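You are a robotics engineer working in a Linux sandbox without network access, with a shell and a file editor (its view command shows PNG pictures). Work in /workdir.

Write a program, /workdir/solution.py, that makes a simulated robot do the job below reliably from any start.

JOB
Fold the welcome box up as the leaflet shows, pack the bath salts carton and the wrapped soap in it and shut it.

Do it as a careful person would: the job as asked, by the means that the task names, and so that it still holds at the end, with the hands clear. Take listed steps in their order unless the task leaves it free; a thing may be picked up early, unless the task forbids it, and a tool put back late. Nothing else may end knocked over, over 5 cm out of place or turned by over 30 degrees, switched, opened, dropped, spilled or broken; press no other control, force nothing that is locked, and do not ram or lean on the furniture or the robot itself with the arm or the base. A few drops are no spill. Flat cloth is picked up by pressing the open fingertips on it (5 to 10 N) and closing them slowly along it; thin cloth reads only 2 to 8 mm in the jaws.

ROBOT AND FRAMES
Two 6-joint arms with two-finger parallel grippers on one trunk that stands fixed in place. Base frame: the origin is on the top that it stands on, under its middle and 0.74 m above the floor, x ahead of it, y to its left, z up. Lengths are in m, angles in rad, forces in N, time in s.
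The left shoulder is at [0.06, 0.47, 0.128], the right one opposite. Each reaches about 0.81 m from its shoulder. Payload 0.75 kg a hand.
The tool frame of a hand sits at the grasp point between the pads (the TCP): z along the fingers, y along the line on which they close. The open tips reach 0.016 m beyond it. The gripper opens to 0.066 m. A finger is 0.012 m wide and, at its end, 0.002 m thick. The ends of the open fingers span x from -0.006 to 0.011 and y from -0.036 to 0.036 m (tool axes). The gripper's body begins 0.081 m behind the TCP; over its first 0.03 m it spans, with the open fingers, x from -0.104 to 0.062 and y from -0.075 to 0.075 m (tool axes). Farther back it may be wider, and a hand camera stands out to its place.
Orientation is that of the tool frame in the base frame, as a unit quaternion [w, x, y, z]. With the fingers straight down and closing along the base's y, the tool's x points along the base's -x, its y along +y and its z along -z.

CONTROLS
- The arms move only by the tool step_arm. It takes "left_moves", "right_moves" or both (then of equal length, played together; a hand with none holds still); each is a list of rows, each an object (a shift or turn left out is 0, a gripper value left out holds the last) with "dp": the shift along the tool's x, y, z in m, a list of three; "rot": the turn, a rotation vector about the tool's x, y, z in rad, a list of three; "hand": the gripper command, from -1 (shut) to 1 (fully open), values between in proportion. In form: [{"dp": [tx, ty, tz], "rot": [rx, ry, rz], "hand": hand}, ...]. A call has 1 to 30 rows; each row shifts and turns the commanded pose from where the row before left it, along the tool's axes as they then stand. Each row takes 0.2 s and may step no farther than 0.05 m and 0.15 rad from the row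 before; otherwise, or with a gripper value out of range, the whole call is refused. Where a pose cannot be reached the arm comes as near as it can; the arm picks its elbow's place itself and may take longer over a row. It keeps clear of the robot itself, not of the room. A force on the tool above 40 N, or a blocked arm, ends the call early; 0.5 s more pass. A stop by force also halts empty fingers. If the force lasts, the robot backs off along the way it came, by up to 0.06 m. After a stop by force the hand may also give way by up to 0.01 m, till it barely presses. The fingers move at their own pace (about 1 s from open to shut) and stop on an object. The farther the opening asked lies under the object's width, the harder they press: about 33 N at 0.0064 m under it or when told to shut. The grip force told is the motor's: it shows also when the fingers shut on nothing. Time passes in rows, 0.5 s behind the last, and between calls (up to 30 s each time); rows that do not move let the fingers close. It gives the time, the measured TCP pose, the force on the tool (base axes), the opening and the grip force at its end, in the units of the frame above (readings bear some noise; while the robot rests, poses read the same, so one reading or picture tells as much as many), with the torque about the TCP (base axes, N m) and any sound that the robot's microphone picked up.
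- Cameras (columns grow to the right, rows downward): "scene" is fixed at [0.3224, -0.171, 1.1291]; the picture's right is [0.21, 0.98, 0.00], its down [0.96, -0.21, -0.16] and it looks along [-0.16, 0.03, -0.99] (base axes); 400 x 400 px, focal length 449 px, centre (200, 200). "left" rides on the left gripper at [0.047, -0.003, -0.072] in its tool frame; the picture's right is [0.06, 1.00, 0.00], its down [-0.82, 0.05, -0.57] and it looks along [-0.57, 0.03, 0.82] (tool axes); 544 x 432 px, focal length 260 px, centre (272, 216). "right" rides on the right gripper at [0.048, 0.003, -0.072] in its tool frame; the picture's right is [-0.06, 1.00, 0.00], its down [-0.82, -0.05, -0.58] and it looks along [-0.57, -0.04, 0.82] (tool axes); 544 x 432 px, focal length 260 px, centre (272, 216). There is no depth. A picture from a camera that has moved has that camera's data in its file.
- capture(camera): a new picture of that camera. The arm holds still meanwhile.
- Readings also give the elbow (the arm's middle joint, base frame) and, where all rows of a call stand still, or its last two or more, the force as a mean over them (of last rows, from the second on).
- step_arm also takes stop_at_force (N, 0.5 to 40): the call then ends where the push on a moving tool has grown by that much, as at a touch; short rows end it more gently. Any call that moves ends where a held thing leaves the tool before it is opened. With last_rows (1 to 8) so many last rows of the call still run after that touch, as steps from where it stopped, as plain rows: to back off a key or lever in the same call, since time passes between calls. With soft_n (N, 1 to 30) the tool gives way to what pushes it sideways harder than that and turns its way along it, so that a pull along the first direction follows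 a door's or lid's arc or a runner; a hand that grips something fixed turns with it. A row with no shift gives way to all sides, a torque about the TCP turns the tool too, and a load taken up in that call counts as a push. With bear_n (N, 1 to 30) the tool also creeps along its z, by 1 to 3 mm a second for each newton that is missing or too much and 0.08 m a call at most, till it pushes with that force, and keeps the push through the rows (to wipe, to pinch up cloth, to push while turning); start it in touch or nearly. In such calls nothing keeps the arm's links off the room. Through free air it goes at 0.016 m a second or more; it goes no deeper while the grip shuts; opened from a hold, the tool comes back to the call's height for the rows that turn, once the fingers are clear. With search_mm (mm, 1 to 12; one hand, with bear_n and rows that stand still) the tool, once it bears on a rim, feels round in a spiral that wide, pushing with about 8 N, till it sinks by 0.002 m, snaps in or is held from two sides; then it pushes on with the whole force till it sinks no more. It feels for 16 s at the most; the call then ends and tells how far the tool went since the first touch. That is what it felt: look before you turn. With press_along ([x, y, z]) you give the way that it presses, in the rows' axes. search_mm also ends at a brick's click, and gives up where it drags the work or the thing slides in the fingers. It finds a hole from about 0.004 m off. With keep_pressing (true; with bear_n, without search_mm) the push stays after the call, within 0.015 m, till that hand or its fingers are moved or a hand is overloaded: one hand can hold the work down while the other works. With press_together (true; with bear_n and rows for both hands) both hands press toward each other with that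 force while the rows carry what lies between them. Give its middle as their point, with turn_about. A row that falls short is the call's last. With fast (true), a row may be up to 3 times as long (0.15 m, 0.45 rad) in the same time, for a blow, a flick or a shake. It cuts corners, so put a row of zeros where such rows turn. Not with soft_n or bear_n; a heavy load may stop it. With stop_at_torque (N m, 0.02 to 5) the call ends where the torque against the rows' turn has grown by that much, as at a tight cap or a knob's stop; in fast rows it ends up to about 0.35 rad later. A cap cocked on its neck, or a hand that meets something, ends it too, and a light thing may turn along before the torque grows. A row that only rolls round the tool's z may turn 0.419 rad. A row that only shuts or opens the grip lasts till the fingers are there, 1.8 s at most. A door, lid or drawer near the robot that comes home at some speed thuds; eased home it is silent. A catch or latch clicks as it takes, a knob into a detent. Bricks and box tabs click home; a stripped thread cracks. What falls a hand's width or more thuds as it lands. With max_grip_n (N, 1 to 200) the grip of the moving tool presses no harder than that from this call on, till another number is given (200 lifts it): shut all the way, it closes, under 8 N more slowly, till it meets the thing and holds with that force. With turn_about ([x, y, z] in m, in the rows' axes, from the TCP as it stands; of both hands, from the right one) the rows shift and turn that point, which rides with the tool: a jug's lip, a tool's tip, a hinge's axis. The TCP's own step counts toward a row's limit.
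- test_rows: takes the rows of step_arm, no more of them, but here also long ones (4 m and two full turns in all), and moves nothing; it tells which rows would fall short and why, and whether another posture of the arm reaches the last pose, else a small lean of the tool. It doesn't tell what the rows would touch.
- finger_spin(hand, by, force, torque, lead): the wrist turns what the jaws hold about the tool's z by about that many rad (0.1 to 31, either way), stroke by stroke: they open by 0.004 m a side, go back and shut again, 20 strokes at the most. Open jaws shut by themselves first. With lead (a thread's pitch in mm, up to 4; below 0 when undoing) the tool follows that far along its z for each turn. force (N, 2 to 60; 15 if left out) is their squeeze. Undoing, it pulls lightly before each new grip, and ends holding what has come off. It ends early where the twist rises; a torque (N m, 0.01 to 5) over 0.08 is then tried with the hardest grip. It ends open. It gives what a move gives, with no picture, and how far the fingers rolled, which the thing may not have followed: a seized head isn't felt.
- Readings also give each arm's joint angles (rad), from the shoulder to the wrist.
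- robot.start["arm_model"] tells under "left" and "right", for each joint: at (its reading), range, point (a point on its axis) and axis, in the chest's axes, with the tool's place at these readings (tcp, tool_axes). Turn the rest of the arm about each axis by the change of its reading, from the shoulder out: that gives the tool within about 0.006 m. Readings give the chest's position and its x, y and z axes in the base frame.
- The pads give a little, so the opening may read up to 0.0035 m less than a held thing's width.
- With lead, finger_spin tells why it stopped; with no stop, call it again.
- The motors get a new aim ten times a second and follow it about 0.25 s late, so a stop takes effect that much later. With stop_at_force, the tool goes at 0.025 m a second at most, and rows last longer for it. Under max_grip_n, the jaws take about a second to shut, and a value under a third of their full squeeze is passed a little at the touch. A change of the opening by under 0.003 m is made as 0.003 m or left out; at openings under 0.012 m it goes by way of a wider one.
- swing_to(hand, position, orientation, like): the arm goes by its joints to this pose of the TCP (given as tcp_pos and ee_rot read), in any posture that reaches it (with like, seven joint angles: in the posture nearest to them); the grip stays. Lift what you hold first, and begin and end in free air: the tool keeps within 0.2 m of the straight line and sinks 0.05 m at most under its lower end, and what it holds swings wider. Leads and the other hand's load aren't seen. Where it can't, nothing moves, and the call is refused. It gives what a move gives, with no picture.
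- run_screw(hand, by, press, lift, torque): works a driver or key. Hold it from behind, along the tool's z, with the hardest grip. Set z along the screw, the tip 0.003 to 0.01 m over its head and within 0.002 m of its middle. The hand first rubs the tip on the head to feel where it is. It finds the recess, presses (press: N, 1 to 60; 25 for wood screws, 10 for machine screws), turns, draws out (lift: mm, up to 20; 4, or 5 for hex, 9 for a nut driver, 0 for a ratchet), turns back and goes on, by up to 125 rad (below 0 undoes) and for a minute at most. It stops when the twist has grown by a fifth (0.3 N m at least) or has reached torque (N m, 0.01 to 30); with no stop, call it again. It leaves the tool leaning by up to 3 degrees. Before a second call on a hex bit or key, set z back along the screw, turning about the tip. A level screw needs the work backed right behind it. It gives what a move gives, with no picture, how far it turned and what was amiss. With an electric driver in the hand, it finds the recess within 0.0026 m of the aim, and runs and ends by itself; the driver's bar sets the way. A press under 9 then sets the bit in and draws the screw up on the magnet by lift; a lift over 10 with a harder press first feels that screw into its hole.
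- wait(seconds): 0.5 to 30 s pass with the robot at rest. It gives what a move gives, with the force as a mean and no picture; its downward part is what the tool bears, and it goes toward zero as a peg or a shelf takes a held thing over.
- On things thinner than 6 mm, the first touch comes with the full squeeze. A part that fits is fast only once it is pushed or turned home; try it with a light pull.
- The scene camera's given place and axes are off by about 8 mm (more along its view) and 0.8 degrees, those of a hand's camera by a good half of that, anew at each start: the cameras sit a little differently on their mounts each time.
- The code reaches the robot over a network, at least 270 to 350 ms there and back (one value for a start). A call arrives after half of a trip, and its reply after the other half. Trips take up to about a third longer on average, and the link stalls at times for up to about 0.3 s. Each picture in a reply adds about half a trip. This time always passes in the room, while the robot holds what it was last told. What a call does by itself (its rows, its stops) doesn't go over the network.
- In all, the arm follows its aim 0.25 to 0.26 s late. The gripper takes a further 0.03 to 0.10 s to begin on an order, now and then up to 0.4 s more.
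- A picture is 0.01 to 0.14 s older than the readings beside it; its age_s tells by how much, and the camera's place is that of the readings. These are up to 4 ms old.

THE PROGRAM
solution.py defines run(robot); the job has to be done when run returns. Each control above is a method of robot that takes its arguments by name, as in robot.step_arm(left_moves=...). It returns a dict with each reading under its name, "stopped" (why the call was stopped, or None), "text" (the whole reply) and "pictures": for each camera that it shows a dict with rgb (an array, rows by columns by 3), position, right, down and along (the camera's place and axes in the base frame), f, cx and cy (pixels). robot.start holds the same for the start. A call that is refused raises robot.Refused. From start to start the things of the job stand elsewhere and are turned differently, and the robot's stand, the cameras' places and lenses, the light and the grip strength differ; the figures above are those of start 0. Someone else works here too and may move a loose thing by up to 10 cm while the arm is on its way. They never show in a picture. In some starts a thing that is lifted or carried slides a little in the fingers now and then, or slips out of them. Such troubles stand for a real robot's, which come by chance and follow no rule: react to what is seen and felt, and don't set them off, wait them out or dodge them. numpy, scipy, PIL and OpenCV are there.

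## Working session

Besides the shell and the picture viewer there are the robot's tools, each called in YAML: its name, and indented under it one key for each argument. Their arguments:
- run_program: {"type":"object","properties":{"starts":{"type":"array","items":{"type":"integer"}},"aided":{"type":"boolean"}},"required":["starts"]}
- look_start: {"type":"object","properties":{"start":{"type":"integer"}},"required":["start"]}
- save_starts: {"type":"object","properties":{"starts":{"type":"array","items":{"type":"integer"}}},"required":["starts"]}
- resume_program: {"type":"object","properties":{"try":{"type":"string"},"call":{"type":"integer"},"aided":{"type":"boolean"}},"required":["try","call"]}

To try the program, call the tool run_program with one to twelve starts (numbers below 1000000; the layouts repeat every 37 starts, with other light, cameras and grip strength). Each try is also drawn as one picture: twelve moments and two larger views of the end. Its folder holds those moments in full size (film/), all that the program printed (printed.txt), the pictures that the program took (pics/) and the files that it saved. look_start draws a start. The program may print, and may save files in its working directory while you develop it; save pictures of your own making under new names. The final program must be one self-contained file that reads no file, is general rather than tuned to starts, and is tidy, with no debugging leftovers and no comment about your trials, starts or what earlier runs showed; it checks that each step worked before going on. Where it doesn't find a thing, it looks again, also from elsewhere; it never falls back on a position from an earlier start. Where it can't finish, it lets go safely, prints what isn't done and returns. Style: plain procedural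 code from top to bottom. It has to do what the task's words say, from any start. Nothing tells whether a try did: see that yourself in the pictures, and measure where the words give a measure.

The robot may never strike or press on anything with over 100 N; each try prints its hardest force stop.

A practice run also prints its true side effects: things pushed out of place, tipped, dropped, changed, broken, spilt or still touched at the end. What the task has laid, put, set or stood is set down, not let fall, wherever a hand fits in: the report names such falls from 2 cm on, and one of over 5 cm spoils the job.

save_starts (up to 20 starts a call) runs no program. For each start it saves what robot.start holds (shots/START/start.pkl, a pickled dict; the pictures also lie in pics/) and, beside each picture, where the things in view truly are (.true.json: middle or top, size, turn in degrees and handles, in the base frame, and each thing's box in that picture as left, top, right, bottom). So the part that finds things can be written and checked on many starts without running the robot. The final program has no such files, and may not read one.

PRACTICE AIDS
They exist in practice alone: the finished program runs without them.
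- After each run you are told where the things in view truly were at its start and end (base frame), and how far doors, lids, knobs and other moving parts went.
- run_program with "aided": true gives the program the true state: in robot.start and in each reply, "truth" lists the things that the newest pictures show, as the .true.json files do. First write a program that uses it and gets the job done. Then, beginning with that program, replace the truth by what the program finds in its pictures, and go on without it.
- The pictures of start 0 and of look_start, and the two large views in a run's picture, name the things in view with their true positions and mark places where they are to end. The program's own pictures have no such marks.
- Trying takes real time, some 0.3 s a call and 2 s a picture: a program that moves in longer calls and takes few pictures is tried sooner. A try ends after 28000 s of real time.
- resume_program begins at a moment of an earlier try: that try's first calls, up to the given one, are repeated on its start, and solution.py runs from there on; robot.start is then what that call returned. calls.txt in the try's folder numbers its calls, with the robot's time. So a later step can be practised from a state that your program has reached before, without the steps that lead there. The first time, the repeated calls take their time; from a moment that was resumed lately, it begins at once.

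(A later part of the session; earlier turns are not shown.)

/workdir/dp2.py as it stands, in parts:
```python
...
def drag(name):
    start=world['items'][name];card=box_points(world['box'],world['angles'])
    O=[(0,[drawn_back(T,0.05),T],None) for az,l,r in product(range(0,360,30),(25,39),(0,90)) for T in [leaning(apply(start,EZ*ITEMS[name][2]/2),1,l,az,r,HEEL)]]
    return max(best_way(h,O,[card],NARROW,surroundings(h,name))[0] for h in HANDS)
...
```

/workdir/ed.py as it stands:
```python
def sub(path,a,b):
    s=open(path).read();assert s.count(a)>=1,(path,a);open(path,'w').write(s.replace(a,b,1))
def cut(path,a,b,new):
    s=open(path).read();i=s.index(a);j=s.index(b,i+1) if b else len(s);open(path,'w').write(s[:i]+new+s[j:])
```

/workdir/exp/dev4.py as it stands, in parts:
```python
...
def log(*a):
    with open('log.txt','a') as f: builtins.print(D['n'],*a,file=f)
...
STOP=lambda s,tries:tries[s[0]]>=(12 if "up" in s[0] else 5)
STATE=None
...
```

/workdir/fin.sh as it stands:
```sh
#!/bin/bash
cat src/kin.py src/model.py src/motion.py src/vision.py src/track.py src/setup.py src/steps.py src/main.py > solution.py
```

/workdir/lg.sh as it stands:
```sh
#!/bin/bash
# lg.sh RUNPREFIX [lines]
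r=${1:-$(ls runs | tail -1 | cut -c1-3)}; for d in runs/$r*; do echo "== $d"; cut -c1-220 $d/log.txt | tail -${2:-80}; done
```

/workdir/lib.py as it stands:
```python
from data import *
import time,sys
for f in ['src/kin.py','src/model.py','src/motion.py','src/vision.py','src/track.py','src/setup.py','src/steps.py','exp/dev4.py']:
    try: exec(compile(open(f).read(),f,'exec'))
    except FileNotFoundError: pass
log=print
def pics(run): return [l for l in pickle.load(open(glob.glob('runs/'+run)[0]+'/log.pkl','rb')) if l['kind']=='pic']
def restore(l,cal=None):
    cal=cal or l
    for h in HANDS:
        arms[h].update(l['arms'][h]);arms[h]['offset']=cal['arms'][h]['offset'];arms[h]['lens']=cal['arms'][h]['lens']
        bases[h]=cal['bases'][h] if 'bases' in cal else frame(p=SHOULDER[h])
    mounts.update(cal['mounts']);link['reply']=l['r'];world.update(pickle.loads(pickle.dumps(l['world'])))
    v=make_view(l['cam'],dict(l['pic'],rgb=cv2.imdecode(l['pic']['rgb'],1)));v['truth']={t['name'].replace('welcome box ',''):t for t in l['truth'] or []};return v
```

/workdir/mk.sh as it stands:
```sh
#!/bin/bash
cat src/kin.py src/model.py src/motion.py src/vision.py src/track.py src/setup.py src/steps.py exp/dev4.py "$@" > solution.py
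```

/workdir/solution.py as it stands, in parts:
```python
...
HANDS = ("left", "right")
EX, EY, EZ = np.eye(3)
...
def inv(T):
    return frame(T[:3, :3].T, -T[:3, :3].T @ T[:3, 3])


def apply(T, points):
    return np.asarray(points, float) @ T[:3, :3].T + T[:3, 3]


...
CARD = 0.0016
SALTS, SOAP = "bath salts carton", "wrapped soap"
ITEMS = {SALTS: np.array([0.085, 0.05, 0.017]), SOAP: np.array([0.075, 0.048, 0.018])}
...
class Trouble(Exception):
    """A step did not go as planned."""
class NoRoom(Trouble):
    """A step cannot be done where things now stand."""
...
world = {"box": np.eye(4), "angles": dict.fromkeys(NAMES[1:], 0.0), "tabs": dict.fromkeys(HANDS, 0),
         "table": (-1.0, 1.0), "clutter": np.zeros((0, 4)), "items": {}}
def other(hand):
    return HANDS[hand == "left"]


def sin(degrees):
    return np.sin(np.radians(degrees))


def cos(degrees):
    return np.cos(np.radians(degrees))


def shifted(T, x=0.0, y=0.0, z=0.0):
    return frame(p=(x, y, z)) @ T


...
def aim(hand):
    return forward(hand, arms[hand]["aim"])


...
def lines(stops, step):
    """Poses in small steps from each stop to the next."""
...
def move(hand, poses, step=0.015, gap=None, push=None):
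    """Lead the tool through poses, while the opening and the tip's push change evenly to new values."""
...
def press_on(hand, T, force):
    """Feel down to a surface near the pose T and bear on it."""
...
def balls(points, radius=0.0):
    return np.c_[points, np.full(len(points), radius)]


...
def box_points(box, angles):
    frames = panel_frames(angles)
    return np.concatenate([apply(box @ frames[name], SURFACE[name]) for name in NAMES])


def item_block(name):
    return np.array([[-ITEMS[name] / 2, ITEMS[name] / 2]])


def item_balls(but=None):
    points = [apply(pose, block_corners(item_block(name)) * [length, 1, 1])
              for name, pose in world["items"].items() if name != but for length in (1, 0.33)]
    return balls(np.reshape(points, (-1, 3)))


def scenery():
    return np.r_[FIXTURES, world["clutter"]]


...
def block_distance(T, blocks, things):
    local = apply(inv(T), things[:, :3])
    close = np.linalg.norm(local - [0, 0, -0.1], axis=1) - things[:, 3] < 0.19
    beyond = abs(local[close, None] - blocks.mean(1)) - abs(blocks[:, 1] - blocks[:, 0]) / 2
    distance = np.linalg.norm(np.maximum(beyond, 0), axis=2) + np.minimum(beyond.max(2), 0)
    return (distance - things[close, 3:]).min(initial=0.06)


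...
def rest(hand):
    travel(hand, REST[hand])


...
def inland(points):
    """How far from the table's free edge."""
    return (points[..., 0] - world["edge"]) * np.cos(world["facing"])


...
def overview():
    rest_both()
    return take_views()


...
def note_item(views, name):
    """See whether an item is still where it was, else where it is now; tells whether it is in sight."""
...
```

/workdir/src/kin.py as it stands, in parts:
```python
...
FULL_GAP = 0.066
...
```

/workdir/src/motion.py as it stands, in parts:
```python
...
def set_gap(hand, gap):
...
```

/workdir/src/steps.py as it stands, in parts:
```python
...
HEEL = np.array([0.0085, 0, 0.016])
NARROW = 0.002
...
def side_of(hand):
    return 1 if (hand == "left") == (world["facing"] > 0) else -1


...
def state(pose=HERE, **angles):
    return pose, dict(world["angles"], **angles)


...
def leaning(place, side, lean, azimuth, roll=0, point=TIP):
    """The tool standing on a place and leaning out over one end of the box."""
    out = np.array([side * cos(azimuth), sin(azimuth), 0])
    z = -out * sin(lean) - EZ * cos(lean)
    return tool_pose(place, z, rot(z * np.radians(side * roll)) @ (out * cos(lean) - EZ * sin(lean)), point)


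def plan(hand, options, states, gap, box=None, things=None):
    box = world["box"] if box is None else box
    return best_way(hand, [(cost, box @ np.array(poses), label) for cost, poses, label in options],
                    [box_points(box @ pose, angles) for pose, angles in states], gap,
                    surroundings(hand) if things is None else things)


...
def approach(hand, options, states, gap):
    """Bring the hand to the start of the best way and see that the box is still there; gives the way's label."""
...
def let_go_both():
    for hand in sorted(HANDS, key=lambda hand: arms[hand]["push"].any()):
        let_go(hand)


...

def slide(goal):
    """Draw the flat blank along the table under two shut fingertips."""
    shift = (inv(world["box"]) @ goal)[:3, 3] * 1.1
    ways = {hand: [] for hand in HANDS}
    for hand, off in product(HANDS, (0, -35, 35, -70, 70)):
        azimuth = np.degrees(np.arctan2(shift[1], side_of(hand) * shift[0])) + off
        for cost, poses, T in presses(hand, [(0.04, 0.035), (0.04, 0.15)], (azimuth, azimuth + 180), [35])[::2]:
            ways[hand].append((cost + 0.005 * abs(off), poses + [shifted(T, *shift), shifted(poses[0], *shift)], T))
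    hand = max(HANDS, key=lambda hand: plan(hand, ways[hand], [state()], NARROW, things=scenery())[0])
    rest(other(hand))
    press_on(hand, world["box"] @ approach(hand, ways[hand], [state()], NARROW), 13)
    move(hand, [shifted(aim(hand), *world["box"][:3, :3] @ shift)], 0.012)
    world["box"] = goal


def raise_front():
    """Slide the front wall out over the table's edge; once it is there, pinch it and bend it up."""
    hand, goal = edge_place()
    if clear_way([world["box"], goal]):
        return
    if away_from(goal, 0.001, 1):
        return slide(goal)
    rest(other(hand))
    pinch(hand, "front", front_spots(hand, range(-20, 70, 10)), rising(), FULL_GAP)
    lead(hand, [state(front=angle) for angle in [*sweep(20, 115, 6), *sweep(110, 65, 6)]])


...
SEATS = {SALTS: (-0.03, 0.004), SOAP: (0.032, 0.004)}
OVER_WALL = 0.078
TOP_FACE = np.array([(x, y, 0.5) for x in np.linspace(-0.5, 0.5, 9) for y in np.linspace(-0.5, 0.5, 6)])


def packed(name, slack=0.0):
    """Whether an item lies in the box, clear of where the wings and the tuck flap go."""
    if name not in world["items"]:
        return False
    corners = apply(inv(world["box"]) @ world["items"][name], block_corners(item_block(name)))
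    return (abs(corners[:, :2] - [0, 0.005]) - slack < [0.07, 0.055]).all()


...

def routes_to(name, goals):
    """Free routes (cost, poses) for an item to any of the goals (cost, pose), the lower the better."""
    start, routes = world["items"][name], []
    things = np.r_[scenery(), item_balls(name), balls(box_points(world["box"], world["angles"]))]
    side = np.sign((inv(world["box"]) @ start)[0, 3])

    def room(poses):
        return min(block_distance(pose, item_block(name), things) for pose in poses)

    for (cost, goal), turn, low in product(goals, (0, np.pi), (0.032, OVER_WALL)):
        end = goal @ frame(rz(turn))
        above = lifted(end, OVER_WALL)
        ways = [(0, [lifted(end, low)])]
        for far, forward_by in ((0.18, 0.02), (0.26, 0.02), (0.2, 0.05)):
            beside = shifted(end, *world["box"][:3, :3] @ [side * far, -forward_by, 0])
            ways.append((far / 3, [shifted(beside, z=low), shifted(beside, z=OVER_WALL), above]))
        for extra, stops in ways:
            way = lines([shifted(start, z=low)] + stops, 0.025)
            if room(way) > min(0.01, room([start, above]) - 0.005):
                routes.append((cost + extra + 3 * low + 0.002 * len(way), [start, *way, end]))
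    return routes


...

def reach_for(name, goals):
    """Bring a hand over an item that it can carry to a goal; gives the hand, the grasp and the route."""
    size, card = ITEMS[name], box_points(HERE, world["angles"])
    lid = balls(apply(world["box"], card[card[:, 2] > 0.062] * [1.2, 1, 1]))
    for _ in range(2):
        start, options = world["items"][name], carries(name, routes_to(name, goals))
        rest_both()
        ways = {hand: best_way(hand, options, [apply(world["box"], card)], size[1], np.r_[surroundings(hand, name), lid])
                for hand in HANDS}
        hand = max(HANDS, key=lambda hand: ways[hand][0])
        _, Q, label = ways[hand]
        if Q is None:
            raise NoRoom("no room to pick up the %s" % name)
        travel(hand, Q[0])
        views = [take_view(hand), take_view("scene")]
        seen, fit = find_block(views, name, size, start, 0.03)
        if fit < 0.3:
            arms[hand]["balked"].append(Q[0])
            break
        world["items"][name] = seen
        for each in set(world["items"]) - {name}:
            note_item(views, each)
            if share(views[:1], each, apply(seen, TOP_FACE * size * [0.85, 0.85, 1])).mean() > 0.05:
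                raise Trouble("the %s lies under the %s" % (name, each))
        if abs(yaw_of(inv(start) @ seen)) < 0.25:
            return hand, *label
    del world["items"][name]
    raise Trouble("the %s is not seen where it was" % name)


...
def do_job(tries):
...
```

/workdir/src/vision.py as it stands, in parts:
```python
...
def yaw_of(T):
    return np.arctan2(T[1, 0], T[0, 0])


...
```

```bash
cd /workdir && python3 - <<'E'
from ed import *
f='src/steps.py'
cut(f,'def slide(goal):','def raise_front():','''def drag(spots, shifts):
    """Press two shut fingertips on one of either hand's spots and draw them along by one of the (cost, shift), which it gives."""
    ways = {hand: [] for hand in HANDS}
    for hand, (cost, shift), off, pushed in product(HANDS, shifts, (0, -35, 35, -70, 70), (0, 180)):
        for k, spot in enumerate(spots[hand]):
            T = leaning(spot, 1, 35, np.degrees(np.arctan2(shift[1], shift[0])) + side_of(hand) * off + pushed, 0, HEEL)
            poses = [shifted(T, z=0.05), T, shifted(T, *shift), shifted(T, *shift + 0.05 * EZ)]
            ways[hand].append((cost + 0.05 * k + 0.005 * abs(off), poses, (T, world["box"][:3, :3] @ shift)))
    hand = max(HANDS, key=lambda hand: plan(hand, ways[hand], [state()], NARROW, things=scenery())[0])
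    rest(other(hand))
    T, shift = approach(hand, ways[hand], [state()], NARROW)
    press_on(hand, world["box"] @ T, 13)
    move(hand, [shifted(aim(hand), *shift)], 0.012)
    return shift


def slide(goal):
    """Draw the flat blank along the table."""
    spots = {hand: [(side_of(hand) * 0.04, y, CARD) for y in (0.035, 0.15)] for hand in HANDS}
    drag(spots, [(0, (inv(world["box"]) @ goal)[:3, 3] * 1.1)])
    world["box"] = goal


''')
sub(f,'def reach_for(name, goals):','''def draw_out(name):
    """Draw an item that cannot be picked up where it lies toward the open table."""
    start, things, shifts = world["items"][name], obstacles(name), []
    for heading in range(0, 360, 30):
        shift = 0.07 * np.array([cos(heading), sin(heading), 0])
        end = shifted(start, *world["box"][:3, :3] @ shift)
        rooms = [block_distance(pose, item_block(name), things) for pose in lines([start, end], 0.012)]
        if min(rooms) > min(rooms[0], 0.005) - 0.002 and rooms[-1] > rooms[0] + GAIN and inland(end[:3, 3]) > 0.06:
            shifts.append((-20 * np.mean(rooms), shift))
    if not shifts or packed(name, 0.03):
        raise NoRoom("no room to pick up the %s" % name)
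    top = apply(inv(world["box"]) @ start, EZ * ITEMS[name] / 2)
    world["items"][name] = shifted(start, *drag(dict.fromkeys(HANDS, [top]), shifts))
    raise Trouble("the %s had to be drawn out first" % name)


def reach_for(name, goals):''')
sub(f,'''            raise NoRoom("no room to pick up the %s" % name)
        travel''','''            draw_out(name)
        travel''')
sub(f,'''def routes_to(name, goals):''','''def obstacles(name):
    return np.r_[scenery(), item_balls(name), balls(box_points(world["box"], world["angles"]))]


def routes_to(name, goals):''')
sub(f,'''    start, routes = world["items"][name], []
    things = np.r_[scenery(), item_balls(name), balls(box_points(world["box"], world["angles"]))]
''','''    start, things, routes = world["items"][name], obstacles(name), []
''')
sub(f,'OVER_WALL = 0.078\n','OVER_WALL = 0.078\nGAIN = 0.01\n')
E
cat > exp/k2.py <<'E'

def true_items():
    return ' '.join('%s(%.0f,%.0f,%.0f,%.0f)'%(n[0],*np.array(D['truth'][n]['centre'])*1e3,D['truth'][n]['yaw']) for n in ITEMS)
def main(tries):
    global STOP,GAIN
    GAIN=-0.02
    for name in (SOAP,SALTS,SOAP,SALTS):
        log('before',true_items())
        try: draw_out(name)
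        except Trouble as e: log(e,'expect',np.round(world['items'][name][:2,3]*1e3))
        let_go_both();v=overview()
        for n in ITEMS: note_item(v,n)
        log('after ',true_items())
E
./mk.sh exp/k2.py
```

```text
(no output)
```

run_program:
  starts: [314,313,310]
  aided: true

```text
start 314: the program ran to its end; ended at 210 s after 146 calls; force stops 0; side effects: none; picture: runs/094_start314/film.png
truly, at the start (base frame, m): welcome box middle [0.071, -0.152, 0.001], turned -96.0 degrees; bath salts carton middle [0.16, 0.084, 0.009], turned 109.0 degrees; welcome box inside top [0.075, -0.152, 0.002], turned -96.0 degrees; wrapped soap middle [0.387, 0.046, 0.009], turned 29.0 degrees; welcome box left lid wing middle [0.25, -0.07, 0.001], turned to 0.0 degrees (shut 90.0, open 0.0); leaflet middle [0.523, -0.247, 0.133], turned -89.0 degrees; welcome box left back ear middle [0.164, -0.052, 0.001], turned to 0.0 degrees (shut 90.0, open 0.0); welcome box lid middle [0.238, -0.168, 0.001], turned to -0.0 degrees (shut 90.0, open 0.0); welcome box tuck flap middle [0.318, -0.176, 0.001], turned to -0.0 degrees (shut 90.0, open 0.0); welcome box back wall middle [0.155, -0.16, 0.001], turned to -0.0 degrees (shut 90.0, open 0.0); welcome box left wall top middle [0.085, -0.007, 0.001], turned to 0.0 degrees (shut 90.0, open 0.0); welcome box left inner wall middle [0.088, 0.023, 0.001], turned to 0.0 degrees (shut 90.0, open 0.0); welcome box left outer wall middle [0.082, -0.038, 0.001], turned to -0.0 degrees (shut 90.0, open 0.0); welcome box right lid wing middle [0.23, -0.266, 0.001], turned to 0.0 degrees (shut 90.0, open 0.0); welcome box left front ear middle [-0.001, -0.036, 0.001], turned to -0.0 degrees (shut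 90.0, open 0.0); guest shampoo miniature middle [0.44, 0.25, 0.028], turned 171.0 degrees
truly, at the end (base frame, m): welcome box middle [0.071, -0.152, 0.001], turned -96.0 degrees; bath salts carton middle [0.237, 0.197, 0.009], turned 108.0 degrees; welcome box inside top [0.075, -0.152, 0.002], turned -96.0 degrees; wrapped soap middle [0.382, 0.043, 0.009], turned 29.0 degrees; welcome box right lid wing middle [0.23, -0.266, 0.001], turned to 0.0 degrees (shut 90.0, open 0.0); welcome box right back ear middle [0.143, -0.267, 0.001], turned to 0.0 degrees (shut 90.0, open 0.0); welcome box lid middle [0.238, -0.168, 0.001], turned to -0.0 degrees (shut 90.0, open 0.0); welcome box back wall middle [0.155, -0.16, 0.001], turned to -0.0 degrees (shut 90.0, open 0.0); welcome box tuck flap middle [0.318, -0.176, 0.001], turned to -0.0 degrees (shut 90.0, open 0.0); welcome box right outer wall middle [0.06, -0.266, 0.001], turned to -0.0 degrees (shut 90.0, open 0.0); welcome box right wall top middle [0.057, -0.296, 0.001], turned to 0.0 degrees (shut 90.0, open 0.0); welcome box right inner wall middle [0.054, -0.326, 0.001], turned to 0.0 degrees (shut 90.0, open 0.0); leaflet middle [0.523, -0.247, 0.133], turned -89.0 degrees; guest shampoo miniature middle [0.44, 0.25, 0.028], turned 171.0 degrees; welcome box left lid wing middle [0.25, -0.07, 0.001], turned to 0.0 degrees (shut 90.0, open 0.0); welcome box left back ear middle [0.164, -0.052, 0.001], turned to 0.0 degrees (shut 90.0, open 0.0)
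truly, parts that move: welcome box left lid wing turns from 90 (shut) to 0 (open) degrees: 0 at the start, 0 to 0 on the way, 0 at the end; welcome box left back ear turns from 90 (shut) to 0 (open) degrees: 0 at the start, 0 to 0 on the way, 0 at the end; welcome box lid turns from 90 (shut) to 0 (open) degrees: -0 at the start, -0 to -0 on the way, -0 at the end; welcome box tuck flap turns from 90 (shut) to 0 (open) degrees: -0 at the start, -0 to -0 on the way, -0 at the end; welcome box back wall turns from 90 (shut) to 0 (open) degrees: -0 at the start, -0 to -0 on the way, -0 at the end; welcome box left wall top turns from 90 (shut) to 0 (open) degrees: 0 at the start, 0 to 0 on the way, 0 at the end; welcome box left inner wall turns from 90 (shut) to 0 (open) degrees: 0 at the start, 0 to 0 on the way, 0 at the end; welcome box left outer wall turns from 90 (shut) to 0 (open) degrees: -0 at the start, -0 to -0 on the way, -0 at the end

start 313: the program ran to its end; ended at 202 s after 144 calls; force stops 0; side effects: none; picture: runs/094_start313/film.png
truly, at the start (base frame, m): welcome box middle [0.21, 0.074, 0.001], turned 77.0 degrees; bath salts carton middle [0.189, -0.228, 0.009], turned -24.0 degrees; welcome box inside top [0.206, 0.075, 0.002], turned 77.0 degrees; wrapped soap middle [0.049, -0.148, 0.009], turned -16.0 degrees; welcome box front wall middle [0.292, 0.056, 0.001], turned to 0.0 degrees (shut 90.0, open 0.0); welcome box right front ear middle [0.314, 0.161, 0.001], turned to -0.0 degrees (shut 90.0, open 0.0); welcome box left front ear middle [0.266, -0.049, 0.001], turned to -0.0 degrees (shut 90.0, open 0.0); welcome box right outer wall middle [0.235, 0.186, 0.001], turned to -0.0 degrees (shut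 90.0, open 0.0); welcome box right wall top middle [0.242, 0.216, 0.001], turned to 0.0 degrees (shut 90.0, open 0.0); welcome box left outer wall middle [0.184, -0.037, 0.001], turned to -0.0 degrees (shut 90.0, open 0.0); welcome box right inner wall middle [0.249, 0.246, 0.001], turned to 0.0 degrees (shut 90.0, open 0.0); welcome box left inner wall middle [0.171, -0.097, 0.001], turned to 0.0 degrees (shut 90.0, open 0.0); welcome box left wall top middle [0.177, -0.067, 0.001], turned to 0.0 degrees (shut 90.0, open 0.0); welcome box back wall middle [0.127, 0.093, 0.001], turned to -0.0 degrees (shut 90.0, open 0.0); welcome box right back ear middle [0.153, 0.198, 0.001], turned to 0.0 degrees (shut 90.0, open 0.0); welcome box left back ear middle [0.105, -0.013, 0.001], turned to 0.0 degrees (shut 90.0, open 0.0)
truly, at the end (base frame, m): welcome box middle [0.21, 0.074, 0.001], turned 77.0 degrees; bath salts carton middle [0.187, -0.229, 0.009], turned -24.0 degrees; welcome box inside top [0.206, 0.075, 0.002], turned 77.0 degrees; wrapped soap middle [-0.023, -0.235, 0.009], turned -15.0 degrees; welcome box right inner wall middle [0.249, 0.246, 0.001], turned to 0.0 degrees (shut 90.0, open 0.0); welcome box right wall top middle [0.242, 0.216, 0.001], turned to 0.0 degrees (shut 90.0, open 0.0); welcome box right outer wall middle [0.235, 0.186, 0.001], turned to -0.0 degrees (shut 90.0, open 0.0); welcome box right back ear middle [0.153, 0.198, 0.001], turned to 0.0 degrees (shut 90.0, open 0.0); welcome box right front ear middle [0.314, 0.161, 0.001], turned to -0.0 degrees (shut 90.0, open 0.0); welcome box right lid wing middle [0.066, 0.208, 0.001], turned to 0.0 degrees (shut 90.0, open 0.0); welcome box left inner wall middle [0.171, -0.097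, 0.001], turned to 0.0 degrees (shut 90.0, open 0.0); welcome box back wall middle [0.127, 0.093, 0.001], turned to -0.0 degrees (shut 90.0, open 0.0); welcome box left wall top middle [0.177, -0.067, 0.001], turned to 0.0 degrees (shut 90.0, open 0.0); welcome box front wall middle [0.292, 0.056, 0.001], turned to 0.0 degrees (shut 90.0, open 0.0); welcome box left front ear middle [0.266, -0.049, 0.001], turned to -0.0 degrees (shut 90.0, open 0.0); welcome box lid middle [0.046, 0.112, 0.001], turned to -0.0 degrees (shut 90.0, open 0.0)
truly, parts that move: welcome box front wall turns from 90 (shut) to 0 (open) degrees: 0 at the start, 0 to 0 on the way, 0 at the end; welcome box right front ear turns from 90 (shut) to 0 (open) degrees: -0 at the start, -0 to -0 on the way, -0 at the end; welcome box left front ear turns from 90 (shut) to 0 (open) degrees: -0 at the start, -0 to -0 on the way, -0 at the end; welcome box right outer wall turns from 90 (shut) to 0 (open) degrees: -0 at the start, -0 to -0 on the way, -0 at the end; welcome box right wall top turns from 90 (shut) to 0 (open) degrees: 0 at the start, 0 to 0 on the way, 0 at the end; welcome box left outer wall turns from 90 (shut) to 0 (open) degrees: -0 at the start, -0 to -0 on the way, -0 at the end; welcome box right inner wall turns from 90 (shut) to 0 (open) degrees: 0 at the start, 0 to 0 on the way, 0 at the end; welcome box left inner wall turns from 90 (shut) to 0 (open) degrees: 0 at the start, 0 to 0 on the way, 0 at the end

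start 310: the program ran to its end; ended at 201 s after 149 calls; force stops 0; side effects: none; picture: runs/094_start310/film.png
truly, at the start (base frame, m): welcome box middle [0.102, -0.184, 0.001], turned -65.0 degrees; bath salts carton middle [0.196, 0.146, 0.009], turned 87.0 degrees; welcome box inside top [0.106, -0.183, 0.002], turned -65.0 degrees; wrapped soap middle [0.293, 0.124, 0.009], turned 3.0 degrees; welcome box left lid wing middle [0.215, -0.024, 0.001], turned to 0.0 degrees (shut 90.0, open 0.0); leaflet middle [0.474, -0.004, 0.133], turned -87.0 degrees; welcome box tuck flap middle [0.328, -0.08, 0.001], turned to -0.0 degrees (shut 90.0, open 0.0); welcome box lid middle [0.255, -0.114, 0.001], turned to -0.0 degrees (shut 90.0, open 0.0); welcome box left back ear middle [0.132, -0.052, 0.001], turned to 0.0 degrees (shut 90.0, open 0.0); welcome box back wall middle [0.179, -0.149, 0.001], turned to -0.0 degrees (shut 90.0, open 0.0); welcome box right lid wing middle [0.298, -0.203, 0.001], turned to 0.0 degrees (shut 90.0, open 0.0); welcome box right back ear middle [0.223, -0.248, 0.001], turned to 0.0 degrees (shut 90.0, open 0.0); welcome box left outer wall middle [0.054, -0.08, 0.001], turned to -0.0 degrees (shut 90.0, open 0.0); welcome box left wall top middle [0.041, -0.053, 0.001], turned to 0.0 degrees (shut 90.0, open 0.0); welcome box left inner wall middle [0.029, -0.025, 0.001], turned to 0.0 degrees (shut 90.0, open 0.0); welcome box right inner wall middle [0.176, -0.344, 0.001], turned to 0.0 degrees (shut 90.0, open 0.0)
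truly, at the end (base frame, m): welcome box middle [0.102, -0.184, 0.001], turned -65.0 degrees; bath salts carton middle [0.141, 0.22, 0.009], turned 87.0 degrees; welcome box inside top [0.106, -0.183, 0.002], turned -65.0 degrees; wrapped soap middle [0.262, 0.141, 0.009], turned 3.0 degrees; welcome box right back ear middle [0.223, -0.248, 0.001], turned to 0.0 degrees (shut 90.0, open 0.0); welcome box right outer wall middle [0.15, -0.288, 0.001], turned to -0.0 degrees (shut 90.0, open 0.0); welcome box right wall top middle [0.163, -0.316, 0.001], turned to 0.0 degrees (shut 90.0, open 0.0); welcome box right inner wall middle [0.176, -0.344, 0.001], turned to 0.0 degrees (shut 90.0, open 0.0); welcome box right lid wing middle [0.298, -0.203, 0.001], turned to 0.0 degrees (shut 90.0, open 0.0); welcome box back wall middle [0.179, -0.149, 0.001], turned to -0.0 degrees (shut 90.0, open 0.0); welcome box right front ear middle [0.072, -0.317, 0.001], turned to -0.0 degrees (shut 90.0, open 0.0); welcome box lid middle [0.255, -0.114, 0.001], turned to -0.0 degrees (shut 90.0, open 0.0); guest shampoo miniature middle [0.44, 0.3, 0.028], turned 171.0 degrees; welcome box front wall middle [0.026, -0.22, 0.001], turned to 0.0 degrees (shut 90.0, open 0.0); welcome box tuck flap middle [0.328, -0.08, 0.001], turned to -0.0 degrees (shut 90.0, open 0.0); welcome box left back ear middle [0.132, -0.052, 0.001], turned to 0.0 degrees (shut 90.0, open 0.0)
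truly, parts that move: welcome box left lid wing turns from 90 (shut) to 0 (open) degrees: 0 at the start, 0 to 0 on the way, 0 at the end; welcome box tuck flap turns from 90 (shut) to 0 (open) degrees: -0 at the start, -0 to -0 on the way, -0 at the end; welcome box lid turns from 90 (shut) to 0 (open) degrees: -0 at the start, -0 to -0 on the way, -0 at the end; welcome box left back ear turns from 90 (shut) to 0 (open) degrees: 0 at the start, 0 to 0 on the way, 0 at the end; welcome box back wall turns from 90 (shut) to 0 (open) degrees: -0 at the start, -0 to -0 on the way, -0 at the end; welcome box right lid wing turns from 90 (shut) to 0 (open) degrees: 0 at the start, 0 to 0 on the way, 0 at the end; welcome box right back ear turns from 90 (shut) to 0 (open) degrees: 0 at the start, 0 to 0 on the way, 0 at the end; welcome box left outer wall turns from 90 (shut) to 0 (open) degrees: -0 at the start, -0 to -0 on the way, -0 at the end
```

```bash
cd /workdir && ./lg.sh 093
```

```text
== runs/093*cut: 'runs/093*/log.txt': No such file or directory
```

```bash
cd /workdir && ./lg.sh 094; cat mv.py
```

```text
== runs/094_start310
63 ready [ 0.107 -0.185 -1.141] edge -0.073 {'b': array([0.202, 0.144, 1.498]), 'w': array([0.297, 0.122, 0.029])}
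63 before b(196,146,9,87) w(293,124,9,3)
77 the wrapped soap had to be drawn out first expect [304. 192.]
84 after  b(196,146,9,87) w(297,194,9,3)
84 before b(196,146,9,87) w(297,194,9,3)
97 the bath salts carton had to be drawn out first expect [132. 151.]
105 after  b(133,150,9,87) w(297,194,9,3)
105 before b(133,150,9,87) w(297,194,9,3)
120 the wrapped soap had to be drawn out first expect [263. 135.]
129 after  b(133,150,9,87) w(262,141,9,3)
129 before b(133,150,9,87) w(262,141,9,3)
142 the bath salts carton had to be drawn out first expect [138. 221.]
149 after  b(141,220,9,87) w(262,141,9,3)
== runs/094_start313
62 ready [0.215 0.076 1.35 ] edge 0.386 {'b': array([ 0.196, -0.228, -0.382]), 'w': array([ 0.056, -0.147, -0.264])}
62 before b(189,-228,9,-24) w(49,-148,9,-16)
77 the wrapped soap had to be drawn out first expect [  41. -215.]
84 after  b(189,-228,9,-24) w(41,-216,9,-15)
84 before b(189,-228,9,-24) w(41,-216,9,-15)
96 the bath salts carton had to be drawn out first expect [ 216. -294.]
103 after  b(208,-295,9,-23) w(41,-216,9,-15)
103 before b(208,-295,9,-23) w(41,-216,9,-15)
116 the wrapped soap had to be drawn out first expect [ -26. -236.]
124 after  b(208,-295,9,-23) w(-23,-235,9,-15)
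124 before b(208,-295,9,-23) w(-23,-235,9,-15)
137 the bath salts carton had to be drawn out first expect [ 196. -227.]
144 after  b(187,-229,9,-24) w(-23,-235,9,-15)
== runs/094_start314
60 ready [ 0.074 -0.152 -1.679] edge -0.075 {'b': array([ 0.166,  0.085, -1.263]), 'w': array([0.392, 0.044, 0.499])}
60 before b(160,84,9,109) w(387,46,9,29)
75 the wrapped soap had to be drawn out first expect [322.  51.]
83 after  b(160,84,9,109) w(319,56,9,29)
83 before b(160,84,9,109) w(319,56,9,29)
97 the bath salts carton had to be drawn out first expect [207. 141.]
104 after  b(198,141,9,108) w(319,56,9,29)
104 before b(198,141,9,108) w(319,56,9,29)
118 the wrapped soap had to be drawn out first expect [392.  44.]
126 after  b(198,141,9,108) w(382,43,9,29)
126 before b(198,141,9,108) w(382,43,9,29)
139 the bath salts carton had to be drawn out first expect [248. 198.]
146 after  b(237,197,9,108) w(382,43,9,29)
# mv.py RUN a b : tip places (box frame), forces for calls a..b
exec(open('lib.py').read())
L=pickle.load(open(glob.glob('runs/'+sys.argv[1]+'*')[0]+'/log.pkl','rb'));a,b=int(sys.argv[2]),int(sys.argv[3]);prev={}
for l in L:
    if 'world' in l and l['n']<=b: S=l;bases.update(l['bases'])
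    if l['kind']=='move':
        if a<=l['n']<=b:
            s=''
            for h in HANDS:
                if h in prev and np.allclose(prev[h][0],l['aim'][h]) and abs(prev[h][1]-l['r'][h+'_finger_gap'])<5e-4 and np.linalg.norm(prev[h][2]-l['r'][h+'_contact_force'])<4: continue
                link['reply']=l['r'];arms[h]['offset']=S['arms'][h]['offset'];B=inv(S['world']['box']);T=B@true_pose(h);A=B@forward(h,l['aim'][h])
                s+=' %s tip(%.0f,%.0f,%.0f) e(%.0f,%.0f,%.0f) F(%.0f,%.0f,%.0f) g%.1f/%.0f'%(h[0],*apply(T,TIP)*1e3,*(apply(T,TIP)-apply(A,TIP))*1e3,*B[:3,:3]@l['r'][h+'_contact_force'],l['r'][h+'_finger_gap']*1e3,l['r'][h+'_grasp_force'])
            print(l['n'],'%.0f'%l['r']['time'],l['name'][:2],s)
        prev={h:(l['aim'][h],l['r'][h+'_finger_gap'],np.array(l['r'][h+'_contact_force'])) for h in HANDS}
```

```bash
cd /workdir; ls runs | tail -5; diff old/src_092/steps.py src/steps.py | head -90
```

```text
092_start328
092_start331
094_start310
094_start313
094_start314
247,249c247,248
< def slide(goal):
<     """Draw the flat blank along the table under two shut fingertips."""
<     shift = (inv(world["box"]) @ goal)[:3, 3] * 1.1
---
> def drag(spots, shifts):
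>     """Press two shut fingertips on one of either hand's spots and draw them along by one of the (cost, shift), which it gives."""
251,254c250,254
<     for hand, off in product(HANDS, (0, -35, 35, -70, 70)):
<         azimuth = np.degrees(np.arctan2(shift[1], side_of(hand) * shift[0])) + off
<         for cost, poses, T in presses(hand, [(0.04, 0.035), (0.04, 0.15)], (azimuth, azimuth + 180), [35])[::2]:
<             ways[hand].append((cost + 0.005 * abs(off), poses + [shifted(T, *shift), shifted(poses[0], *shift)], T))
---
>     for hand, (cost, shift), off, pushed in product(HANDS, shifts, (0, -35, 35, -70, 70), (0, 180)):
>         for k, spot in enumerate(spots[hand]):
>             T = leaning(spot, 1, 35, np.degrees(np.arctan2(shift[1], shift[0])) + side_of(hand) * off + pushed, 0, HEEL)
>             poses = [shifted(T, z=0.05), T, shifted(T, *shift), shifted(T, *shift + 0.05 * EZ)]
>             ways[hand].append((cost + 0.05 * k + 0.005 * abs(off), poses, (T, world["box"][:3, :3] @ shift)))
257,258c257,266
<     press_on(hand, world["box"] @ approach(hand, ways[hand], [state()], NARROW), 13)
<     move(hand, [shifted(aim(hand), *world["box"][:3, :3] @ shift)], 0.012)
---
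>     T, shift = approach(hand, ways[hand], [state()], NARROW)
>     press_on(hand, world["box"] @ T, 13)
>     move(hand, [shifted(aim(hand), *shift)], 0.012)
>     return shift
> 
> 
> def slide(goal):
>     """Draw the flat blank along the table."""
>     spots = {hand: [(side_of(hand) * 0.04, y, CARD) for y in (0.035, 0.15)] for hand in HANDS}
>     drag(spots, [(0, (inv(world["box"]) @ goal)[:3, 3] * 1.1)])
587a596
> GAIN = 0.01
608a618,621
> def obstacles(name):
>     return np.r_[scenery(), item_balls(name), balls(box_points(world["box"], world["angles"]))]
> 
> 
611,612c624
<     start, routes = world["items"][name], []
<     things = np.r_[scenery(), item_balls(name), balls(box_points(world["box"], world["angles"]))]
---
>     start, things, routes = world["items"][name], obstacles(name), []
667a680,695
> def draw_out(name):
>     """Draw an item that cannot be picked up where it lies toward the open table."""
>     start, things, shifts = world["items"][name], obstacles(name), []
>     for heading in range(0, 360, 30):
>         shift = 0.07 * np.array([cos(heading), sin(heading), 0])
>         end = shifted(start, *world["box"][:3, :3] @ shift)
>         rooms = [block_distance(pose, item_block(name), things) for pose in lines([start, end], 0.012)]
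>         if min(rooms) > min(rooms[0], 0.005) - 0.002 and rooms[-1] > rooms[0] + GAIN and inland(end[:3, 3]) > 0.06:
>             shifts.append((-20 * np.mean(rooms), shift))
>     if not shifts or packed(name, 0.03):
>         raise NoRoom("no room to pick up the %s" % name)
>     top = apply(inv(world["box"]) @ start, EZ * ITEMS[name] / 2)
>     world["items"][name] = shifted(start, *drag(dict.fromkeys(HANDS, [top]), shifts))
>     raise Trouble("the %s had to be drawn out first" % name)
> 
> 
680c708
<             raise NoRoom("no room to pick up the %s" % name)
---
>             draw_out(name)
```

```bash
cd /workdir && cat > exp/k3.py <<'E'

# staged drops near the box wall while packing
def true_items():
    B=inv(world['box'])@D.get('OFF',np.eye(4));s=''
    for n in ITEMS:
        t=D['truth'][n];s+=' %s(%.0f,%.0f,%.0f,%.0f)%s'%(n[0],*apply(B,t['centre'])*1e3,(t['yaw']+np.degrees(yaw_of(B)))%180,'' if t['n']>=D['n']-3 else 'old')
        if n in world['items']: P=inv(world['box'])@world['items'][n];s+='~(%.0f,%.0f,%.0f)'%(*P[:2,3]*1e3,np.degrees(yaw_of(P))%180)
    return s
def main(tries):
    global STOP,move
    rng=np.random.default_rng(int(abs(world['box'][0,3])*1e5));left=Counter(dict.fromkeys(ITEMS,0 if STATE else 2));_move=move
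    def STOP(s,tries):
        if all(map(latched,HANDS)): log('   items',true_items())
        return False
    def move(hand,poses,step=0.015,gap=None,push=None):
        name=D.get('tag','')[:-7]
        if step==0.026 and left[name]>0:
            want=rng.uniform(-0.03,0.03);path=lines([aim(hand),*poses],0.003)
            out=[(abs((inv(world['box'])@T)[:2,3])-[0.083,0.056]).max() for T in path]
            if out[0]>0.04 and out[-1]<0:
                k=next(i for i,o in enumerate(out) if o<want);left[name]-=1;tries[name+' packed']=1
                _move(hand,path[8:k:8]+[path[k]],0.026);set_gap(hand,FULL_GAP);log('DROP',name,np.round((inv(world['box'])@path[k])[:3,3]*1e3))
                raise Trouble('staged drop')
        return _move(hand,poses,step,gap,push)
    try: do_job(tries)
    finally: log('   items',true_items())
E
./mk.sh exp/k3.py
```

```text
(no output)
```

run_program:
  starts: [309,311,312,313,315,310,314,317,328,331]
  aided: true

```text
start 309: the program ran to its end; ended at 1150 s after 771 calls; force stops 0; side effects: wrapped soap was let fall 5 cm into its place; picture: runs/095_start309/film.png
truly, at the start (base frame, m): welcome box middle [0.163, 0.022, 0.001], turned 56.0 degrees; bath salts carton middle [0.217, -0.2, 0.009], turned -29.0 degrees; welcome box inside top [0.16, 0.024, 0.002], turned 56.0 degrees; wrapped soap middle [0.106, -0.209, 0.01], turned 151.0 degrees; welcome box front wall middle [0.233, -0.026, 0.001], turned to 0.0 degrees (shut 90.0, open 0.0); welcome box right front ear middle [0.293, 0.064, 0.001], turned to -0.0 degrees (shut 90.0, open 0.0); welcome box right outer wall middle [0.228, 0.116, 0.001], turned to -0.0 degrees (shut 90.0, open 0.0); welcome box right wall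 top middle [0.245, 0.142, 0.001], turned to -0.0 degrees (shut 90.0, open 0.0); welcome box left front ear middle [0.171, -0.114, 0.001], turned to -0.0 degrees (shut 90.0, open 0.0); welcome box right inner wall middle [0.262, 0.167, 0.001], turned to -0.0 degrees (shut 90.0, open 0.0); welcome box left outer wall middle [0.099, -0.073, 0.001], turned to -0.0 degrees (shut 90.0, open 0.0); welcome box back wall middle [0.093, 0.069, 0.001], turned to -0.0 degrees (shut 90.0, open 0.0); welcome box right back ear middle [0.156, 0.158, 0.001], turned to -0.0 degrees (shut 90.0, open 0.0); welcome box left wall top middle [0.081, -0.098, 0.001], turned to -0.0 degrees (shut 90.0, open 0.0); welcome box left inner wall middle [0.064, -0.123, 0.001], turned to -0.0 degrees (shut 90.0, open 0.0); welcome box left back ear middle [0.034, -0.021, 0.001], turned to 0.0 degrees (shut 90.0, open 0.0)
truly, at the end (base frame, m): welcome box middle [0.267, 0.001, 0.001], turned 89.0 degrees; bath salts carton middle [0.257, 0.03, 0.011], turned 2.0 degrees; welcome box inside top [0.263, 0.001, 0.002], turned 89.0 degrees; wrapped soap middle [0.272, -0.057, 0.026], turned -175.0 degrees; welcome box left lid wing middle [0.197, -0.097, 0.113], turned to 0.6 degrees (shut 90.0, open 0.0); welcome box left wall top middle [0.266, -0.083, 0.058], turned to 89.2 degrees (shut 90.0, open 0.0); welcome box right lid wing middle [0.199, 0.1, 0.113], turned to -1.2 degrees (shut 90.0, open 0.0); welcome box right wall top middle [0.268, 0.084, 0.058], turned to 89.1 degrees (shut 90.0, open 0.0); welcome box left outer wall middle [0.266, -0.085, 0.03], turned to 89.5 degrees (shut 90.0, open 0.0); welcome box left inner wall middle [0.266, -0.081, 0.03], turned to 91.0 degrees (shut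 90.0, open 0.0); welcome box right outer wall middle [0.268, 0.087, 0.03], turned to 89.6 degrees (shut 90.0, open 0.0); welcome box right inner wall middle [0.267, 0.082, 0.03], turned to 91.1 degrees (shut 90.0, open 0.0); welcome box tuck flap middle [0.181, 0.002, 0.19], turned to 0.0 degrees (shut 90.0, open 0.0); welcome box lid middle [0.198, 0.001, 0.112], turned to -11.4 degrees (shut 90.0, open 0.0); welcome box front wall middle [0.323, 0.0, 0.029], turned to 89.3 degrees (shut 90.0, open 0.0); welcome box back wall middle [0.21, 0.001, 0.03], turned to 89.2 degrees (shut 90.0, open 0.0)
truly, parts that move: welcome box front wall turns from 90 (shut) to 0 (open) degrees: 0 at the start, -27.3 to 151.4 on the way, 89.3 at the end; welcome box right front ear turns from 90 (shut) to 0 (open) degrees: -0 at the start, -24.5 to 146.9 on the way, 89.5 at the end; welcome box right outer wall turns from 90 (shut) to 0 (open) degrees: -0 at the start, -1.2 to 90.4 on the way, 89.6 at the end; welcome box right wall top turns from 90 (shut) to 0 (open) degrees: -0 at the start, -0 to 101.1 on the way, 89.1 at the end; welcome box left front ear turns from 90 (shut) to 0 (open) degrees: -0 at the start, -24.5 to 146.8 on the way, 89.5 at the end; welcome box right inner wall turns from 90 (shut) to 0 (open) degrees: -0 at the start, -0 to 97.5 on the way, 91.1 at the end; welcome box left outer wall turns from 90 (shut) to 0 (open) degrees: -0 at the start, -1.4 to 90.5 on the way, 89.5 at the end; welcome box back wall turns from 90 (shut) to 0 (open) degrees: -0 at the start, -0.1 to 141.2 on the way, 89.2 at the end
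bath salts carton packed: staged drop
wrapped soap packed: staged drop
wrapped soap packed: the wrapped soap is not seen where it was
wrapped soap found: the wrapped soap is not in sight
wrapped soap found: the wrapped soap is not in sight
wrapped soap found: the wrapped soap is not in sight
wrapped soap found: the wrapped soap is not in sight
wrapped soap found: the wrapped soap is not in sight
wrapped soap packed: the wrapped soap is not seen where it was

start 311: the program ran to its end; ended at 1385 s after 891 calls; force stops 0; side effects: hk bar was dropped, not set down; wrapped soap was let fall 8 cm into its place; picture: runs/095_start311/film.png
truly, at the start (base frame, m): welcome box middle [0.226, 0.029, 0.001], turned 79.0 degrees; bath salts carton middle [0.13, -0.264, 0.009], turned 49.0 degrees; wrapped soap middle [0.008, -0.21, 0.009], turned 26.0 degrees; welcome box front wall middle [0.309, 0.014, 0.001], turned to 0.0 degrees (shut 90.0, open 0.0); welcome box right front ear middle [0.327, 0.12, 0.001], turned to -0.0 degrees (shut 90.0, open 0.0); welcome box left front ear middle [0.287, -0.092, 0.001], turned to -0.0 degrees (shut 90.0, open 0.0); welcome box right outer wall middle [0.247, 0.142, 0.001], turned to -0.0 degrees (shut 90.0, open 0.0); welcome box left outer wall middle [0.205, -0.083, 0.001], turned to -0.0 degrees (shut 90.0, open 0.0); welcome box back wall middle [0.143, 0.045, 0.001], turned to -0.0 degrees (shut 90.0, open 0.0); welcome box right wall top middle [0.253, 0.172, 0.001], turned to 0.0 degrees (shut 90.0, open 0.0); welcome box left wall top middle [0.199, -0.114, 0.001], turned to 0.0 degrees (shut 90.0, open 0.0); welcome box right inner wall middle [0.259, 0.202, 0.001], turned to 0.0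 degrees (shut 90.0, open 0.0); welcome box left back ear middle [0.125, -0.062, 0.001], turned to 0.0 degrees (shut 90.0, open 0.0); welcome box left inner wall middle [0.193, -0.143, 0.001], turned to 0.0 degrees (shut 90.0, open 0.0); welcome box lid middle [0.061, 0.06, 0.001], turned to -0.0 degrees (shut 90.0, open 0.0); welcome box right lid wing middle [0.078, 0.158, 0.001], turned to 0.0 degrees (shut 90.0, open 0.0)
truly, at the end (base frame, m): wrapped soap middle [0.255, -0.031, 0.011], turned -1.0 degrees; welcome box right wall top middle [0.248, 0.098, 0.058], turned to 89.1 degrees (shut 90.0, open 0.0); welcome box left wall top middle [0.255, -0.069, 0.058], turned to 88.7 degrees (shut 90.0, open 0.0); welcome box right lid wing middle [0.249, 0.089, 0.038], turned to 98.2 degrees (shut 90.0, open 0.0); welcome box left lid wing middle [0.255, -0.05, 0.042], turned to 129.1 degrees (shut 90.0, open 0.0); welcome box right outer wall middle [0.248, 0.1, 0.03], turned to 89.5 degrees (shut 90.0, open 0.0); welcome box right inner wall middle [0.248, 0.095, 0.03], turned to 90.6 degrees (shut 90.0, open 0.0); welcome box left outer wall middle [0.255, -0.072, 0.03], turned to 89.5 degrees (shut 90.0, open 0.0); welcome box left inner wall middle [0.255, -0.067, 0.03], turned to 90.6 degrees (shut 90.0, open 0.0); welcome box lid middle [0.251, 0.014, 0.059], turned to 89.1 degrees (shut 90.0, open 0.0); welcome box tuck flap middle [0.305, 0.017, 0.034], turned to 90.3 degrees (shut 90.0, open 0.0); welcome box front wall middle [0.308, 0.017, 0.029], turned to 89.2 degrees (shut 90.0, open 0.0); welcome box back wall middle [0.196, 0.012, 0.03], turned to 90.3 degrees (shut 90.0, open 0.0)
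truly, parts that move: welcome box front wall turns from 90 (shut) to 0 (open) degrees: 0 at the start, -28 to 149.8 on the way, 89.2 at the end; welcome box right front ear turns from 90 (shut) to 0 (open) degrees: -0 at the start, -20.1 to 146.8 on the way, 89.5 at the end; welcome box left front ear turns from 90 (shut) to 0 (open) degrees: -0 at the start, -20.1 to 146.5 on the way, 89.5 at the end; welcome box right outer wall turns from 90 (shut) to 0 (open) degrees: -0 at the start, -1.1 to 90.4 on the way, 89.5 at the end; welcome box left outer wall turns from 90 (shut) to 0 (open) degrees: -0 at the start, -1.9 to 90.6 on the way, 89.5 at the end; welcome box back wall turns from 90 (shut) to 0 (open) degrees: -0 at the start, -0.1 to 141.7 on the way, 90.3 at the end; welcome box right wall top turns from 90 (shut) to 0 (open) degrees: 0 at the start, -0.1 to 100.9 on the way, 89.1 at the end; welcome box left wall top turns from 90 (shut) to 0 (open) degrees: 0 at the start, 0 to 102.2 on the way, 88.7 at the end
bath salts carton packed: staged drop
bath salts carton packed: staged drop
wrapped soap packed: staged drop
wrapped soap packed: the right hand came down on something at the wrapped soap
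wrapped soap packed: the right hand came down on something at the wrapped soap
wing+: no room for the left hand

start 312: the program ran to its end; ended at 1258 s after 823 calls; force stops 1, the hardest at 40 N; side effects: none; picture: runs/095_start312/film.png
truly, at the start (base frame, m): welcome box middle [0.174, 0.097, 0.001], turned 111.0 degrees; bath salts carton middle [0.026, -0.135, 0.009], turned 132.0 degrees; welcome box inside top [0.17, 0.096, 0.002], turned 111.0 degrees; wrapped soap middle [0.109, -0.328, 0.009], turned 90.0 degrees; welcome box left front ear middle [0.29, 0.026, 0.001], turned to -0.0 degrees (shut 90.0, open 0.0); welcome box front wall middle [0.252, 0.127, 0.001], turned to 0.0 degrees (shut 90.0, open 0.0); welcome box left outer wall middle [0.215, -0.01, 0.001], turned to -0.0 degrees (shut 90.0, open 0.0); welcome box left wall top middle [0.226, -0.039, 0.001], turned to 0.0 degrees (shut 90.0, open 0.0); welcome box left inner wall middle [0.237, -0.067, 0.001], turned to 0.0 degrees (shut 90.0, open 0.0); welcome box right front ear middle [0.212, 0.228, 0.001], turned to -0.0 degrees (shut 90.0, open 0.0); welcome box left back ear middle [0.136, -0.034, 0.001], turned to 0.0 degrees (shut 90.0, open 0.0); welcome box right outer wall middle [0.133, 0.204, 0.001], turned to -0.0 degrees (shut 90.0, open 0.0); welcome box back wall middle [0.095, 0.066, 0.001], turned to -0.0 degrees (shut 90.0, open 0.0); welcome box right wall top middle [0.122, 0.232, 0.001], turned to 0.0 degrees (shut 90.0, open 0.0); welcome box right inner wall middle [0.111, 0.261, 0.001], turned to 0.0 degrees (shut 90.0, open 0.0); welcome box right back ear middle [0.058, 0.168, 0.001], turned to 0.0 degrees (shut 90.0, open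 0.0)
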